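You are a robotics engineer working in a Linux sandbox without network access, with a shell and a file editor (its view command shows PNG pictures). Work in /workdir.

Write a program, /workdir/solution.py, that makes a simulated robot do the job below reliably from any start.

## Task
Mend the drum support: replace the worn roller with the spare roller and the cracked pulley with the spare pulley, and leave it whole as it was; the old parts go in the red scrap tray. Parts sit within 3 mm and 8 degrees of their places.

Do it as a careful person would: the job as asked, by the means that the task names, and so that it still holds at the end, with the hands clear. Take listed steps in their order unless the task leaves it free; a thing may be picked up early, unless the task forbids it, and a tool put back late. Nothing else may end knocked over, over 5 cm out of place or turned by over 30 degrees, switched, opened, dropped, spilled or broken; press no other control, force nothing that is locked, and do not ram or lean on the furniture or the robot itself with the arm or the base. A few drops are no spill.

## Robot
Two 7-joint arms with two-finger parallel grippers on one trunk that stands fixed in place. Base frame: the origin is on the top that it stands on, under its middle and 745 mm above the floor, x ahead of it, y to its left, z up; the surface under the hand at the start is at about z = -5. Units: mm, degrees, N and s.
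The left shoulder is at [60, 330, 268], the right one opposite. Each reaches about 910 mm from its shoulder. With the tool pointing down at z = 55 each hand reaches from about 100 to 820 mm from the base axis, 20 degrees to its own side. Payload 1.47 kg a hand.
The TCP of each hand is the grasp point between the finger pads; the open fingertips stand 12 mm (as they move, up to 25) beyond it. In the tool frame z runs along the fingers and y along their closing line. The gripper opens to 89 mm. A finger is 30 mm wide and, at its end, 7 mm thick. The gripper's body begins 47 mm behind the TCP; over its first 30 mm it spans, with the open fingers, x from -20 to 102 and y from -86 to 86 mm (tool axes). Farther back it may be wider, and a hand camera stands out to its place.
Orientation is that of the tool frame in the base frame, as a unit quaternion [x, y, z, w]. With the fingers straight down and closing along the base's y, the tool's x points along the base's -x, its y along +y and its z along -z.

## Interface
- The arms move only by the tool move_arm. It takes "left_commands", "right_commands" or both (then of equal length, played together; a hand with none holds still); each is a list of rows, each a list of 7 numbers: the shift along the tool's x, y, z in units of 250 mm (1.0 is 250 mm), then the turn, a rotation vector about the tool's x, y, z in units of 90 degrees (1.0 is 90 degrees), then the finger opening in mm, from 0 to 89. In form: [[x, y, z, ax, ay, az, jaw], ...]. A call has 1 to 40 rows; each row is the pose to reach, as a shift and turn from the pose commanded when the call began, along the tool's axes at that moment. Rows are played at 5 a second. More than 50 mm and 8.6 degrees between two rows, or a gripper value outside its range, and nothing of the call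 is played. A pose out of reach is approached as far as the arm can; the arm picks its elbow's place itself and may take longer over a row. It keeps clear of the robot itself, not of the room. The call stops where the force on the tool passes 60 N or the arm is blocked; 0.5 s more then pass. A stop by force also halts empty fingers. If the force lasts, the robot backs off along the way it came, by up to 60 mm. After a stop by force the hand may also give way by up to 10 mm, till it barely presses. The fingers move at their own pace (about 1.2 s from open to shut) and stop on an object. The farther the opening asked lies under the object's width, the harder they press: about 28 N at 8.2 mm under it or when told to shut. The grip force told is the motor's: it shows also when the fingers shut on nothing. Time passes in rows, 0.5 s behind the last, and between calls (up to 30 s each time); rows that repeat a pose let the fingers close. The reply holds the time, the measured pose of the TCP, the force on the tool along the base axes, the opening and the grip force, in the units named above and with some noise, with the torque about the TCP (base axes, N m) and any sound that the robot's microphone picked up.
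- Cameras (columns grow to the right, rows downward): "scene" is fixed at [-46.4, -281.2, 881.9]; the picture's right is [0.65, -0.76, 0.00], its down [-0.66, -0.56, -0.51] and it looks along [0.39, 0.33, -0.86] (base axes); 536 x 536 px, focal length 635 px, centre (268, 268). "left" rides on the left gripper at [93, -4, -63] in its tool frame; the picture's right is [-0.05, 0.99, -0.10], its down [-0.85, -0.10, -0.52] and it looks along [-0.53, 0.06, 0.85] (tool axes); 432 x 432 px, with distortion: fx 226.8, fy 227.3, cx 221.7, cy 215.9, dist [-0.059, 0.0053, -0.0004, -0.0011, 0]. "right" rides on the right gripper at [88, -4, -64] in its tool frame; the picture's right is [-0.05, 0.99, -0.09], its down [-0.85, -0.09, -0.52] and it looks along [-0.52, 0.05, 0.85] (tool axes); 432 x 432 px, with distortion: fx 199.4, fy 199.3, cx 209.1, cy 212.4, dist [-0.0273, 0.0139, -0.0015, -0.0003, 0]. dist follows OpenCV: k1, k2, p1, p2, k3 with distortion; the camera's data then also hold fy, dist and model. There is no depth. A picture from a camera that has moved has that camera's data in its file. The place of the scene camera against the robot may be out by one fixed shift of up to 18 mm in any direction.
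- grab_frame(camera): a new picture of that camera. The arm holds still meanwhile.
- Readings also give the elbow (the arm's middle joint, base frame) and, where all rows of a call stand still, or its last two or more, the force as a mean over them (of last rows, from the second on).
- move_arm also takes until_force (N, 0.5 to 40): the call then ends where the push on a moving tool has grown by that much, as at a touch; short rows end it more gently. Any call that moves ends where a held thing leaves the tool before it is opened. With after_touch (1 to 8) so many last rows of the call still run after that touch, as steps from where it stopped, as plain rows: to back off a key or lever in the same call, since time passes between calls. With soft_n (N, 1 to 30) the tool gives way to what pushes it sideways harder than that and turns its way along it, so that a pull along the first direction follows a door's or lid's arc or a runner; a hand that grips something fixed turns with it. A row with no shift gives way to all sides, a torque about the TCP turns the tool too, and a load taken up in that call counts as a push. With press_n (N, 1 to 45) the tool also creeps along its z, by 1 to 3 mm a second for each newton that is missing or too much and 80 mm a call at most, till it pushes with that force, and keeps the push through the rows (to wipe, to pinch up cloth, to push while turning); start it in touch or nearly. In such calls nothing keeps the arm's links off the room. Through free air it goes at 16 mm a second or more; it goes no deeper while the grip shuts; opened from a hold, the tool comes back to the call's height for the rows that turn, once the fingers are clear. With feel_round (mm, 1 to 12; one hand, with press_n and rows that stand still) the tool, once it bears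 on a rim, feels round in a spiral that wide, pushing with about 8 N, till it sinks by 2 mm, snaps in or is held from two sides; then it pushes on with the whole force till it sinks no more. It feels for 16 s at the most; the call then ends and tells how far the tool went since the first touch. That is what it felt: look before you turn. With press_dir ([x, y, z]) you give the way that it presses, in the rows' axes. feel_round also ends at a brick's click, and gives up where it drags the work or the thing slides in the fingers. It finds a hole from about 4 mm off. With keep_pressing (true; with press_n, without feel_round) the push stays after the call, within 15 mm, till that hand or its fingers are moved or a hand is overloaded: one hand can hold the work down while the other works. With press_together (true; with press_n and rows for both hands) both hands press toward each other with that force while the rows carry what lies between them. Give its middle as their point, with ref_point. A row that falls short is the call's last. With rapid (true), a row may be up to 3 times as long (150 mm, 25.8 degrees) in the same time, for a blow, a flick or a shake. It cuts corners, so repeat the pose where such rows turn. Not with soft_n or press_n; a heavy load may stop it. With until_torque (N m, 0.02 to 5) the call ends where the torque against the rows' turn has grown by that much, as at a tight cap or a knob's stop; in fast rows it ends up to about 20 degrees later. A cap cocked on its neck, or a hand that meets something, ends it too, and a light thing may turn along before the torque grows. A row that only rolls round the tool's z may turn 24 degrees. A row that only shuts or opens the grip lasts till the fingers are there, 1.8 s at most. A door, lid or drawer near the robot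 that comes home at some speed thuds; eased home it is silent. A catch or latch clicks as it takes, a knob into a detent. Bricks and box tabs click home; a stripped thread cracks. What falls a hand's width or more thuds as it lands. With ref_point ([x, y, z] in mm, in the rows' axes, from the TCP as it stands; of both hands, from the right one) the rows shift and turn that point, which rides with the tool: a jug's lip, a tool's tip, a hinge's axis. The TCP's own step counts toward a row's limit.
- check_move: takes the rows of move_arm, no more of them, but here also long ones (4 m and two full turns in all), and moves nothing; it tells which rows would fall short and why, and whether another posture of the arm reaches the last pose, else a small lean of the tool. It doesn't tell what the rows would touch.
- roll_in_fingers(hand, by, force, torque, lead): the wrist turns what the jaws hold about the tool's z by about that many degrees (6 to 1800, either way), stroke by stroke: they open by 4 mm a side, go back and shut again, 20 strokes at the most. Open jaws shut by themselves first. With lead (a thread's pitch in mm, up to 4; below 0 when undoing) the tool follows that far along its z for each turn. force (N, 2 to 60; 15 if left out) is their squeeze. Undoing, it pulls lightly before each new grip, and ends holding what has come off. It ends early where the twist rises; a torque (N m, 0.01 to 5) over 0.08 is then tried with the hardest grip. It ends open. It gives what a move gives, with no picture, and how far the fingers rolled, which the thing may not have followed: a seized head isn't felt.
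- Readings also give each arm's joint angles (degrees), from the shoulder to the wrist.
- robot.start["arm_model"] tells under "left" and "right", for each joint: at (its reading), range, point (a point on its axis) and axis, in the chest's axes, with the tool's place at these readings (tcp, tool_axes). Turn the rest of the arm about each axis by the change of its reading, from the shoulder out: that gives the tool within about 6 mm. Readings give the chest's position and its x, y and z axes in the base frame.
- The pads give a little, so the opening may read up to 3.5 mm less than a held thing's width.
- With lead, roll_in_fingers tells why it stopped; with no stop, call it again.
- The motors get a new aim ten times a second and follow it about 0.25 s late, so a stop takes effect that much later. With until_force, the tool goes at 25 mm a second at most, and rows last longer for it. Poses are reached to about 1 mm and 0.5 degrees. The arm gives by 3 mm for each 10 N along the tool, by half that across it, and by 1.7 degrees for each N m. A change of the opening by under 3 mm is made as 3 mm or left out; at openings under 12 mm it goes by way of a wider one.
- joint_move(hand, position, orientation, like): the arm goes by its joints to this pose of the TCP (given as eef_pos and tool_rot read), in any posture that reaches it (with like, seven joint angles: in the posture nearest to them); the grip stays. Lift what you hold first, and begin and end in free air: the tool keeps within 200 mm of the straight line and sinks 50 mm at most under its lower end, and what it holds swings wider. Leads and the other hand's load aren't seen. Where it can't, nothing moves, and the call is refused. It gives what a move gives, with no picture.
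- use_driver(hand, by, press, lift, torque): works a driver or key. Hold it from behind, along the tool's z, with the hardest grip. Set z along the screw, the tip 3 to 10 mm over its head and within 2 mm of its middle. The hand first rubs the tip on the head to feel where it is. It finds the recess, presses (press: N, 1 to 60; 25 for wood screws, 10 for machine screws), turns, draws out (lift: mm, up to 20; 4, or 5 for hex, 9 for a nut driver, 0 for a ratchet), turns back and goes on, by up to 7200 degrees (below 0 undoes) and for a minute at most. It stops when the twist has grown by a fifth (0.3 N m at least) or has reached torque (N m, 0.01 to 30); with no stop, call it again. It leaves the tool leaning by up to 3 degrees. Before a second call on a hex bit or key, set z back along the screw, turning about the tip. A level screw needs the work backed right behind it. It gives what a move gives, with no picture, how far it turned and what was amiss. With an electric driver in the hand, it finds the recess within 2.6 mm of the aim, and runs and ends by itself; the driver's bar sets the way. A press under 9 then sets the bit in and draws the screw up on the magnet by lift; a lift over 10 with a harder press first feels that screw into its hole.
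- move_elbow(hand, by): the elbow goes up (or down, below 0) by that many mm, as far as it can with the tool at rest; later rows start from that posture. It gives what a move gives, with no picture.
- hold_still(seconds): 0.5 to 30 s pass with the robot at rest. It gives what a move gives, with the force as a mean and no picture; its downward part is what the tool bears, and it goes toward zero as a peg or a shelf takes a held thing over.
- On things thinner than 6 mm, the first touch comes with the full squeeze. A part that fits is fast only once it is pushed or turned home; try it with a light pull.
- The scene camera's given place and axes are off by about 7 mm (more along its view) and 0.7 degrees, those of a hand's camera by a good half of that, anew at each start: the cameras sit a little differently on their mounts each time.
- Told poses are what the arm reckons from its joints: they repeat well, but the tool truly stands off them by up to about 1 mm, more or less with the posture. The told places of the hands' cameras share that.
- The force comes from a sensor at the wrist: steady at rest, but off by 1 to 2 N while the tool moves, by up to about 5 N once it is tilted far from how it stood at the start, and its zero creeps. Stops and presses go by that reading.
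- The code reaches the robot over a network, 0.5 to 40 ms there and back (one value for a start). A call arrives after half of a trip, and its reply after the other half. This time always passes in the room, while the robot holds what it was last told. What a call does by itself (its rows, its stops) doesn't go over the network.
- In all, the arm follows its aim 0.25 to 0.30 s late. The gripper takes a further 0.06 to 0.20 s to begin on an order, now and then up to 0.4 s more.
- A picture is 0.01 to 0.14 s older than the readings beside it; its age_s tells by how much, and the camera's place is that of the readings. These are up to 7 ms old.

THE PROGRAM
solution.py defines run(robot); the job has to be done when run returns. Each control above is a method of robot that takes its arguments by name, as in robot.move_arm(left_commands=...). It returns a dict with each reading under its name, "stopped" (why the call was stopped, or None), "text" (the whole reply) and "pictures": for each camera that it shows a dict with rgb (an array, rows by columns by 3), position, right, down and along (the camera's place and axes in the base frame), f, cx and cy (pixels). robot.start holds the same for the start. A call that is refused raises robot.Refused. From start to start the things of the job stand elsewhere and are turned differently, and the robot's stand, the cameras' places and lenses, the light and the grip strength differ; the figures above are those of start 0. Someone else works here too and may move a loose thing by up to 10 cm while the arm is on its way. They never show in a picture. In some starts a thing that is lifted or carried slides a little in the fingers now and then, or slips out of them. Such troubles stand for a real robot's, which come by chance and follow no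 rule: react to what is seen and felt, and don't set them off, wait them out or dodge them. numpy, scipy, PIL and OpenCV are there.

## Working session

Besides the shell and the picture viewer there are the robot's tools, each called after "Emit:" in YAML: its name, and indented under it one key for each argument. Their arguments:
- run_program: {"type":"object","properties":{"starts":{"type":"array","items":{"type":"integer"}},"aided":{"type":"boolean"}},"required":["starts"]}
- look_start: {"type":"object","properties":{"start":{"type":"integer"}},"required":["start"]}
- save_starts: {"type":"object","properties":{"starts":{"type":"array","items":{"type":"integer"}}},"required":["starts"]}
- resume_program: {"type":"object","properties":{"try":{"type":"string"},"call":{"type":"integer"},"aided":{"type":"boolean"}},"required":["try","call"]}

Start 0 reads:
clock: 0.0
left_eef_pos: [415.6, 203.3, 268.3]
left_tool_rot: [0.0, 1.0, -0.001, -0.001]
left_force: [0.0, 0.0, 0.0]
left_moment: [0.0, 0.0, 0.0]
left_finger_gap: 88.8
left_gripper_force: 0.1
left_joint angles: [71.9, -28.1, -44.1, 128.8, -19.9, 73.3, -142.5]
left_elbow: [61.9, 441.0, 544.1]
right_eef_pos: [438.1, -149.1, 267.3]
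right_tool_rot: [0.0, 1.0, 0.0, 0.0]
right_force: [0.0, 0.0, 0.0]
right_moment: [0.0, 0.0, 0.0]
right_finger_gap: 88.8
right_gripper_force: 0.0
right_joint angles: [66.5, -14.0, -37.4, 121.9, -9.0, 69.5, -146.8]
right_elbow: [77.0, -371.1, 562.0]
chest position: [-0.0, 0.1, 268.1]
chest axes: [[1.0, -0.0004, 0.0], [0.0004, 1.0, 0.0], [0.0, 0.0, 1.0]]
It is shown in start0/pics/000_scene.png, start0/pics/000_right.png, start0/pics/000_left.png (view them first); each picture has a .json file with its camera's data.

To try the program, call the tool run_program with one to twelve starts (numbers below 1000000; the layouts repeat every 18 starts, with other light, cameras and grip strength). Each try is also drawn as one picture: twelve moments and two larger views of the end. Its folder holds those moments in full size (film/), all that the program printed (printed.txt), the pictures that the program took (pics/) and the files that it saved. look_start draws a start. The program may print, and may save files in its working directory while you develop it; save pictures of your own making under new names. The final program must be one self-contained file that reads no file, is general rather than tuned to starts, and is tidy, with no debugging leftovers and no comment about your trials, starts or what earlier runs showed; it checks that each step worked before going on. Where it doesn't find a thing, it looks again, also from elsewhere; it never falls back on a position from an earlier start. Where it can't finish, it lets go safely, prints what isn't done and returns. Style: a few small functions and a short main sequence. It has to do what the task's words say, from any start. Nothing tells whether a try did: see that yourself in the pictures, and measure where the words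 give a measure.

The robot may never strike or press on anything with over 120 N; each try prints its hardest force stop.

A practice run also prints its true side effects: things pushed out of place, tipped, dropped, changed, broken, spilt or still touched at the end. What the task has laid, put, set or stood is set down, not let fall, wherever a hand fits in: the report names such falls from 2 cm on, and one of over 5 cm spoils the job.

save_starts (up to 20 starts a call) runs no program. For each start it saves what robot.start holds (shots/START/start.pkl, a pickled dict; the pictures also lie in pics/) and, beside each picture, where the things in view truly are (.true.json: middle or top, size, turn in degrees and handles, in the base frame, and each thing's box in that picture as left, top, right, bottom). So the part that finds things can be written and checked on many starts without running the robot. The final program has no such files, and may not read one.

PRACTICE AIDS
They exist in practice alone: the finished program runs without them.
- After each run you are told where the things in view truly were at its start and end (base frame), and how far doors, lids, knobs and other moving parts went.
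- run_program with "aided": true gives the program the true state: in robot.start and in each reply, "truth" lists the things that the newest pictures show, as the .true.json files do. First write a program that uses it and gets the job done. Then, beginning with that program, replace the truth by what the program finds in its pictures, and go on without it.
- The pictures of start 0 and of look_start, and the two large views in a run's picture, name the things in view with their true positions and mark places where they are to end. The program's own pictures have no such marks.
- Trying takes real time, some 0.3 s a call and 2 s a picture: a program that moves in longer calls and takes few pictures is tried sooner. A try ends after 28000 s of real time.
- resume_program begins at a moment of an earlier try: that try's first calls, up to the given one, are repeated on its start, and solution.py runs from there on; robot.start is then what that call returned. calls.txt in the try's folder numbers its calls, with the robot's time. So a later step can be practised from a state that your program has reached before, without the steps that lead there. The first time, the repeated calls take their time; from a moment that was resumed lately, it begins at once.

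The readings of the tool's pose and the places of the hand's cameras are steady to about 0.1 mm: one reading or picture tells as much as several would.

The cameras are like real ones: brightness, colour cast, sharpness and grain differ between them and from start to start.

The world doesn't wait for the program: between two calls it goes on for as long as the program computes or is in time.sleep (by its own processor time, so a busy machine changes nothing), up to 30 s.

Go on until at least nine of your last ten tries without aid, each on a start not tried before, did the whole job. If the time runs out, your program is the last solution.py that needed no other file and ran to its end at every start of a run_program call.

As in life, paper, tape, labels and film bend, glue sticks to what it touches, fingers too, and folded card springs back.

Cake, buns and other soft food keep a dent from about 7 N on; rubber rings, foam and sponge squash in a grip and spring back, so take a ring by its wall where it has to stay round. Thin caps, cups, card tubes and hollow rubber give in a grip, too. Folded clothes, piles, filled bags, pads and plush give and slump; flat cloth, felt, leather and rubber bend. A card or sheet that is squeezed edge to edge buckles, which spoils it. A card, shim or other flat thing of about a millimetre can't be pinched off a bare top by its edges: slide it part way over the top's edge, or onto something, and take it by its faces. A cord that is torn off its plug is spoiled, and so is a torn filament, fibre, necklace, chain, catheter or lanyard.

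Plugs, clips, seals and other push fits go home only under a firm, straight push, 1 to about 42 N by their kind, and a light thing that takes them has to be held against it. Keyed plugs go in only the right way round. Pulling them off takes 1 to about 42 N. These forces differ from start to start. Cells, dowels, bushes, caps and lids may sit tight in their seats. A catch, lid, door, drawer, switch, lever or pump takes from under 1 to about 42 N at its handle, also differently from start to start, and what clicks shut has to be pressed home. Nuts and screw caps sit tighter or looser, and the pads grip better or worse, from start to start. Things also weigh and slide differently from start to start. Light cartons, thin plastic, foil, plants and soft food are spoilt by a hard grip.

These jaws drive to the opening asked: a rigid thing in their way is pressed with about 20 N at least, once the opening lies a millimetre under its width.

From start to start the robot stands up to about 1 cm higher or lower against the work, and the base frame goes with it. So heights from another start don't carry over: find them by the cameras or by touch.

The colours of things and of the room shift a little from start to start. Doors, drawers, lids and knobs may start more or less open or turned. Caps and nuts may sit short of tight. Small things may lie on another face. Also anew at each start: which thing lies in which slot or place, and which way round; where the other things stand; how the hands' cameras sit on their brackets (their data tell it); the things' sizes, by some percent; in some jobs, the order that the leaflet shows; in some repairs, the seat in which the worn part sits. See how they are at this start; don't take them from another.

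```bash
cd /workdir; ls -laR . | head -50; cat start0/pics/*.json; nproc; free -g
```

```text
.:
total 16
drwxr-xr-x  4 agent agent 4096 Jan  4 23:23 .
drwxr-xr-x 22 root  root  4096 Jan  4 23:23 ..
drwxr-xr-x  2 agent agent 4096 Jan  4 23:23 pics
drwxr-xr-x  3 agent agent 4096 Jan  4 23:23 start0

./pics:
total 8
drwxr-xr-x 2 agent agent 4096 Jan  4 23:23 .
drwxr-xr-x 4 agent agent 4096 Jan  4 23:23 ..

./start0:
total 12
drwxr-xr-x 3 agent agent 4096 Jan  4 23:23 .
drwxr-xr-x 4 agent agent 4096 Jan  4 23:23 ..
drwxr-xr-x 2 agent agent 4096 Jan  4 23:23 pics

./start0/pics:
total 936
drwxr-xr-x 2 agent agent   4096 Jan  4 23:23 .
drwxr-xr-x 3 agent agent   4096 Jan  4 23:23 ..
-rw-r--r-- 1 agent agent    273 Jan  1  1970 000_left.json
-rw-r--r-- 1 agent agent 254358 Jan  1  1970 000_left.png
-rw-r--r-- 1 agent agent    275 Jan  1  1970 000_right.json
-rw-r--r-- 1 agent agent 242440 Jan  1  1970 000_right.png
-rw-r--r-- 1 agent agent    194 Jan  1  1970 000_scene.json
-rw-r--r-- 1 agent agent 430641 Jan  1  1970 000_scene.png
{"position": [322.4, 200.1, 331.7], "right": [0.0503, 0.9936, 0.102], "down": [0.8485, -0.0964, 0.5204], "along": [0.5268, 0.0604, -0.8478], "f": 226.8, "cx": 221.7, "cy": 215.9, "fy": 227.3, "dist": [-0.059, 0.0053, -0.0004, -0.0011, 0], "model": "radial", "age_s": 0.042}{"position": [350.1, -153.1, 331.1], "right": [0.0479, 0.9946, 0.0916], "down": [0.8513, -0.0887, 0.5171], "along": [0.5225, 0.0532, -0.851], "f": 199.4, "cx": 209.1, "cy": 212.4, "fy": 199.3, "dist": [-0.0273, 0.0139, -0.0015, -0.0003, 0], "model": "radial", "age_s": 0.035}{"position": [-46.4, -281.2, 881.9], "right": [0.648, -0.7616, 0.0], "down": [-0.6557, -0.5579, -0.5087], "along": [0.3874, 0.3296, -0.861], "f": 635.4, "cx": 268.0, "cy": 268.0, "age_s": 0.033}2
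               total        used        free      shared  buff/cache   available
Mem:               3           0           3           0           0           3
Swap:              0           0           0
```

View /workdir/start0/pics/000_scene.png

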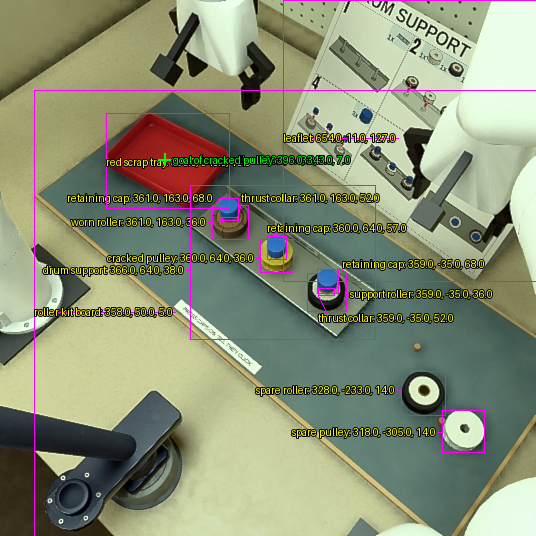

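View /workdir/start0/pics/000_right.png

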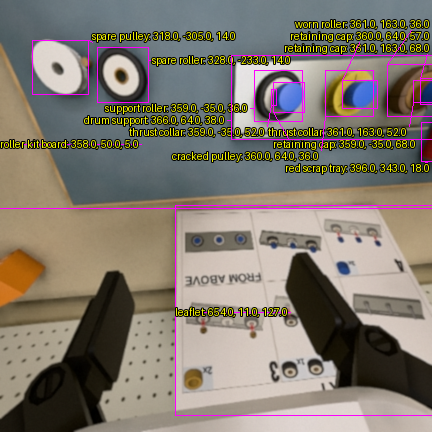

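View /workdir/start0/pics/000_left.png

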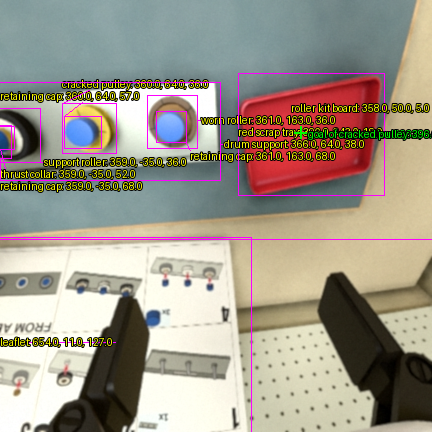

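Emit:
save_starts:
  starts: [0,1,2,3,4,5,6,7,8,9,10,11,12,13,14,15,16,17]

```text
shots/0: start.pkl, pics/000_scene.true.json, pics/000_right.true.json, pics/000_left.true.json
shots/1: start.pkl, pics/000_scene.true.json, pics/000_right.true.json, pics/000_left.true.json
shots/2: start.pkl, pics/000_scene.true.json, pics/000_right.true.json, pics/000_left.true.json
shots/3: start.pkl, pics/000_scene.true.json, pics/000_right.true.json, pics/000_left.true.json
shots/4: start.pkl, pics/000_scene.true.json, pics/000_right.true.json, pics/000_left.true.json
shots/5: start.pkl, pics/000_scene.true.json, pics/000_right.true.json, pics/000_left.true.json
shots/6: start.pkl, pics/000_scene.true.json, pics/000_right.true.json, pics/000_left.true.json
shots/7: start.pkl, pics/000_scene.true.json, pics/000_right.true.json, pics/000_left.true.json
shots/8: start.pkl, pics/000_scene.true.json, pics/000_right.true.json, pics/000_left.true.json
shots/9: start.pkl, pics/000_scene.true.json, pics/000_right.true.json, pics/000_left.true.json
shots/10: start.pkl, pics/000_scene.true.json, pics/000_right.true.json, pics/000_left.true.json
shots/11: start.pkl, pics/000_scene.true.json, pics/000_right.true.json, pics/000_left.true.json
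shots/12: start.pkl, pics/000_scene.true.json, pics/000_right.true.json, pics/000_left.true.json
shots/13: start.pkl, pics/000_scene.true.json, pics/000_right.true.json, pics/000_left.true.json
shots/14: start.pkl, pics/000_scene.true.json, pics/000_right.true.json, pics/000_left.true.json
shots/15: start.pkl, pics/000_scene.true.json, pics/000_right.true.json, pics/000_left.true.json
shots/16: start.pkl, pics/000_scene.true.json, pics/000_right.true.json, pics/000_left.true.json
shots/17: start.pkl, pics/000_scene.true.json, pics/000_right.true.json, pics/000_left.true.json
```

```bash
cd /workdir; ls shots/0/pics; cat shots/0/pics/000_scene.true.json; echo; python3 -c "
import pickle
d=pickle.load(open('shots/0/start.pkl','rb'))
for k,v in d.items():
    if k=='pictures':
        for c,p in v.items(): print(c,{a:(b if a!='rgb' else b.shape) for a,b in p.items()})
    else: print(repr(k),repr(v))
"; python3 -c "import cv2,scipy,numpy,sys;print(cv2.__version__,scipy.__version__,numpy.__version__,sys.version)"; pip list 2>/dev/null
```

```text
000_left.json
000_left.png
000_left.true.json
000_right.json
000_right.png
000_right.true.json
000_scene.json
000_scene.png
000_scene.true.json
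{"time_s": 0.0, "things": [{"name": "spare roller", "centre": [328.0, -233.0, 14.0], "size": [57.0, 56.0, 22.0], "yaw": -16.0, "tilt": 0, "foot_top_z": [4.0, 25.0], "box": [401, 371, 445, 415]}, {"name": "support roller", "centre": [359.0, -35.0, 36.0], "size": [57.0, 56.0, 22.0], "yaw": -91.0, "tilt": 0, "foot_top_z": [25.0, 47.0], "box": [307, 273, 346, 311]}, {"name": "spare pulley", "centre": [318.0, -305.0, 14.0], "size": [51.0, 51.0, 22.0], "yaw": -28.0, "tilt": 0, "foot_top_z": [4.0, 25.0], "box": [442, 410, 484, 452]}, {"name": "thrust collar", "centre": [361.0, 163.0, 52.0], "size": [25.0, 25.0, 11.0], "yaw": -91.0, "tilt": 0, "foot_top_z": [47.0, 58.0], "box": [222, 217, 237, 223]}, {"name": "thrust collar", "centre": [359.0, -35.0, 52.0], "size": [25.0, 25.0, 11.0], "yaw": -91.0, "tilt": 0, "foot_top_z": [47.0, 58.0], "box": [318, 288, 334, 295]}, {"name": "retaining cap", "centre": [361.0, 163.0, 68.0], "size": [30.0, 30.0, 20.0], "yaw": -91.0, "tilt": 0, "foot_top_z": [58.0, 78.0], "box": [219, 198, 238, 220]}, {"name": "retaining cap", "centre": [359.0, -35.0, 68.0], "size": [30.0, 30.0, 20.0], "yaw": -91.0, "tilt": 0, "foot_top_z": [58.0, 78.0], "box": [317, 269, 338, 293]}, {"name": "retaining cap", "centre": [360.0, 64.0, 57.0], "size": [30.0, 30.0, 20.0], "yaw": -91.0, "tilt": 0, "foot_top_z": [47.0, 67.0], "box": [267, 236, 286, 259]}, {"name": "worn roller", "centre": [361.0, 163.0, 36.0], "size": [57.0, 56.0, 22.0], "yaw": -91.0, "tilt": 0, "foot_top_z": [25.0, 47.0], "box": [212, 205, 248, 239]}, {"name": "cracked pulley", "centre": [360.0, 64.0, 36.0], "size": [51.0, 51.0, 22.0], "yaw": -91.0, "tilt": 0, "foot_top_z": [25.0, 47.0], "box": [260, 239, 293, 272]}, {"name": "scrap", "top": [396.0, 343.0, 7.0], "size": [176.0, 122.0], "yaw": 98.0}, {"name":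 "red scrap tray", "centre": [396.0, 343.0, 18.0], "size": [182.0, 128.0, 29.0], "yaw": 98.0, "tilt": 0, "foot_top_z": [4.0, 33.0], "box": [106, 113, 229, 208]}, {"name": "drum support", "centre": [366.0, 64.0, 38.0], "size": [306.0, 93.0, 69.0], "yaw": -91.0, "tilt": 0, "foot_top_z": [4.0, 73.0], "box": [190, 185, 375, 339]}, {"name": "roller kit board", "centre": [358.0, 50.0, 5.0], "size": [850.0, 336.0, 21.0], "yaw": -91.0, "tilt": 0, "foot_top_z": [-5.0, 15.0], "box": [34, 90, 536, 536]}, {"name": "leaflet", "centre": [654.0, 11.0, 127.0], "size": [420.0, 193.0, 265.0], "yaw": -94.0, "tilt": 0, "foot_top_z": [-5.0, 260.0], "box": [283, 0, 536, 281]}]}
'stopped' None
'text' 'clock: 0.0\nleft_eef_pos: [415.6, 203.3, 268.3]\nleft_tool_rot: [0.0, 1.0, -0.001, -0.001]\nleft_force: [0.0, 0.0, 0.0]\nleft_moment: [0.0, 0.0, 0.0]\nleft_finger_gap: 88.8\nleft_gripper_force: 0.1\nleft_joint angles: [71.9, -28.1, -44.1, 128.8, -19.9, 73.3, -142.5]\nleft_elbow: [61.9, 441.0, 544.1]\nright_eef_pos: [438.1, -149.1, 267.3]\nright_tool_rot: [0.0, 1.0, 0.0, 0.0]\nright_force: [0.0, 0.0, 0.0]\nright_moment: [0.0, 0.0, 0.0]\nright_finger_gap: 88.8\nright_gripper_force: 0.0\nright_joint angles: [66.5, -14.0, -37.4, 121.9, -9.0, 69.5, -146.8]\nright_elbow: [77.0, -371.1, 562.0]\nchest position: [-0.0, 0.1, 268.1]\nchest axes: [[1.0, -0.0004, 0.0], [0.0004, 1.0, 0.0], [0.0, 0.0, 1.0]]'
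'clock' 0.0
'left_eef_pos' [415.6, 203.3, 268.3]
'left_tool_rot' [0.0, 1.0, -0.001, -0.001]
'left_force' [0.0, 0.0, 0.0]
'left_moment' [0.0, 0.0, 0.0]
'left_finger_gap' 88.8
'left_gripper_force' 0.1
'left_joint angles' [71.9, -28.1, -44.1, 128.8, -19.9, 73.3, -142.5]
'left_elbow' [61.9, 441.0, 544.1]
'right_eef_pos' [438.1, -149.1, 267.3]
'right_tool_rot' [0.0, 1.0, 0.0, 0.0]
'right_force' [0.0, 0.0, 0.0]
'right_moment' [0.0, 0.0, 0.0]
'right_finger_gap' 88.8
'right_gripper_force' 0.0
'right_joint angles' [66.5, -14.0, -37.4, 121.9, -9.0, 69.5, -146.8]
'right_elbow' [77.0, -371.1, 562.0]
'chest position' [-0.0, 0.1, 268.1]
'chest axes' [[1.0, -0.0004, 0.0], [0.0004, 1.0, 0.0], [0.0, 0.0, 1.0]]
scene {'position': array([ -46.4, -281.2,  881.9]), 'right': array([ 0.648 , -0.7616,  0.    ]), 'down': array([-0.6557, -0.5579, -0.5087]), 'along': array([ 0.3874,  0.3296, -0.861 ]), 'f': 635.4, 'cx': 268.0, 'cy': 268.0, 'age_s': 0.033, 'rgb': (536, 536, 3)}
right {'position': array([ 350.1, -153.1,  331.1]), 'right': array([0.0479, 0.9946, 0.0916]), 'down': array([ 0.8513, -0.0887,  0.5171]), 'along': array([ 0.5225,  0.0532, -0.851 ]), 'f': 199.4, 'cx': 209.1, 'cy': 212.4, 'fy': 199.3, 'dist': array([-0.0273,  0.0139, -0.0015, -0.0003,  0.    ]), 'model': 'radial', 'age_s': 0.035, 'rgb': (432, 432, 3)}
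left {'position': array([322.4, 200.1, 331.7]), 'right': array([0.0503, 0.9936, 0.102 ]), 'down': array([ 0.8485, -0.0964,  0.5204]), 'along': array([ 0.5268,  0.0604, -0.8478]), 'f': 226.8, 'cx': 221.7, 'cy': 215.9, 'fy': 227.3, 'dist': array([-0.059 ,  0.0053, -0.0004, -0.0011,  0.    ]), 'model': 'radial', 'age_s': 0.042, 'rgb': (432, 432, 3)}
'arm_model' {'left': {'at': [71.94, -28.12, -44.07, 128.78, -19.91, 73.26, -142.53], 'range': [[-175.0, 175.0], [-116.0, 118.0], [-175.0, 175.0], [-3.0, 181.0], [-175.0, 175.0], [-95.0, 178.0], [-175.0, 175.0]], 'point': [[60.0, 330.0, 0.0], [60.0, 330.0, 0.0], [17.2, 461.3, 258.5], [62.2, 441.0, 276.2], [355.4, 249.9, 247.2], [355.4, 249.9, 247.2], [415.6, 203.6, 150.1]], 'axis': [[0.0, 0.0, -1.0], [0.9507, 0.31, 0.0], [0.1461, -0.448, -0.882], [0.4929, 0.806, -0.3278], [-0.7602, 0.5822, 0.2884], [0.6075, 0.7943, -0.0019], [0.0015, 0.0012, 1.0]], 'slides': [False, False, False, False, False, False, False], 'tcp': [415.4, 203.4, 0.3], 'tool_axes': [[-1.0, -0.001, 0.0015], [-0.001, 1.0, -0.0012], [-0.0015, -0.0012, -1.0]]}, 'right': {'at': [66.55, -14.01, -37.35, 121.93, -9.05, 69.55, -146.76], 'range': [[-175.0, 175.0], [-116.0, 118.0], [-175.0, 175.0], [-3.0, 181.0], [-175.0, 175.0], [-95.0, 178.0], [-175.0, 175.0]], 'point': [[60.0, -330.0, 0.0], [60.0, -330.0, 0.0], [31.8, -395.1, 284.3], [77.1, -370.6, 294.4], [374.6, -190.4, 246.3], [374.6, -190.4, 246.3], [438.2, -148.8, 149.3]], 'axis': [[0.0, 0.0, 1.0], [-0.9174, 0.398, 0.0], [-0.0963, -0.2221, 0.9703], [-0.4949, 0.8564, 0.1469], [0.7839, 0.513, -0.3498], [-0.5477, 0.8367, -0.0004], [-0.0001, -0.0006, -1.0]], 'slides': [False, False, False, False, False, False, False], 'tcp': [438.2, -148.9, -0.5], 'tool_axes': [[-1.0, 0.0004, 0.0001], [0.0004, 1.0, -0.0006], [-0.0001, -0.0006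, -1.0]]}}
4.12.0 1.16.1 2.3.5 3.13.15 (main, Aug  5 2026, 12:25:43) [GCC 15.3.0]
```

```bash
cd /workdir; mkdir -p tmp; python3 -c "
from PIL import Image
for k in range(2):
    im=Image.new('RGB',(536*3,536*3))
    for i in range(9):
        im.paste(Image.open(f'shots/{i+9*k}/pics/000_scene.png'),(536*(i%3),536*(i//3)))
    im.save(f'tmp/m{k}.png')
"
```

```text
(no output)
```

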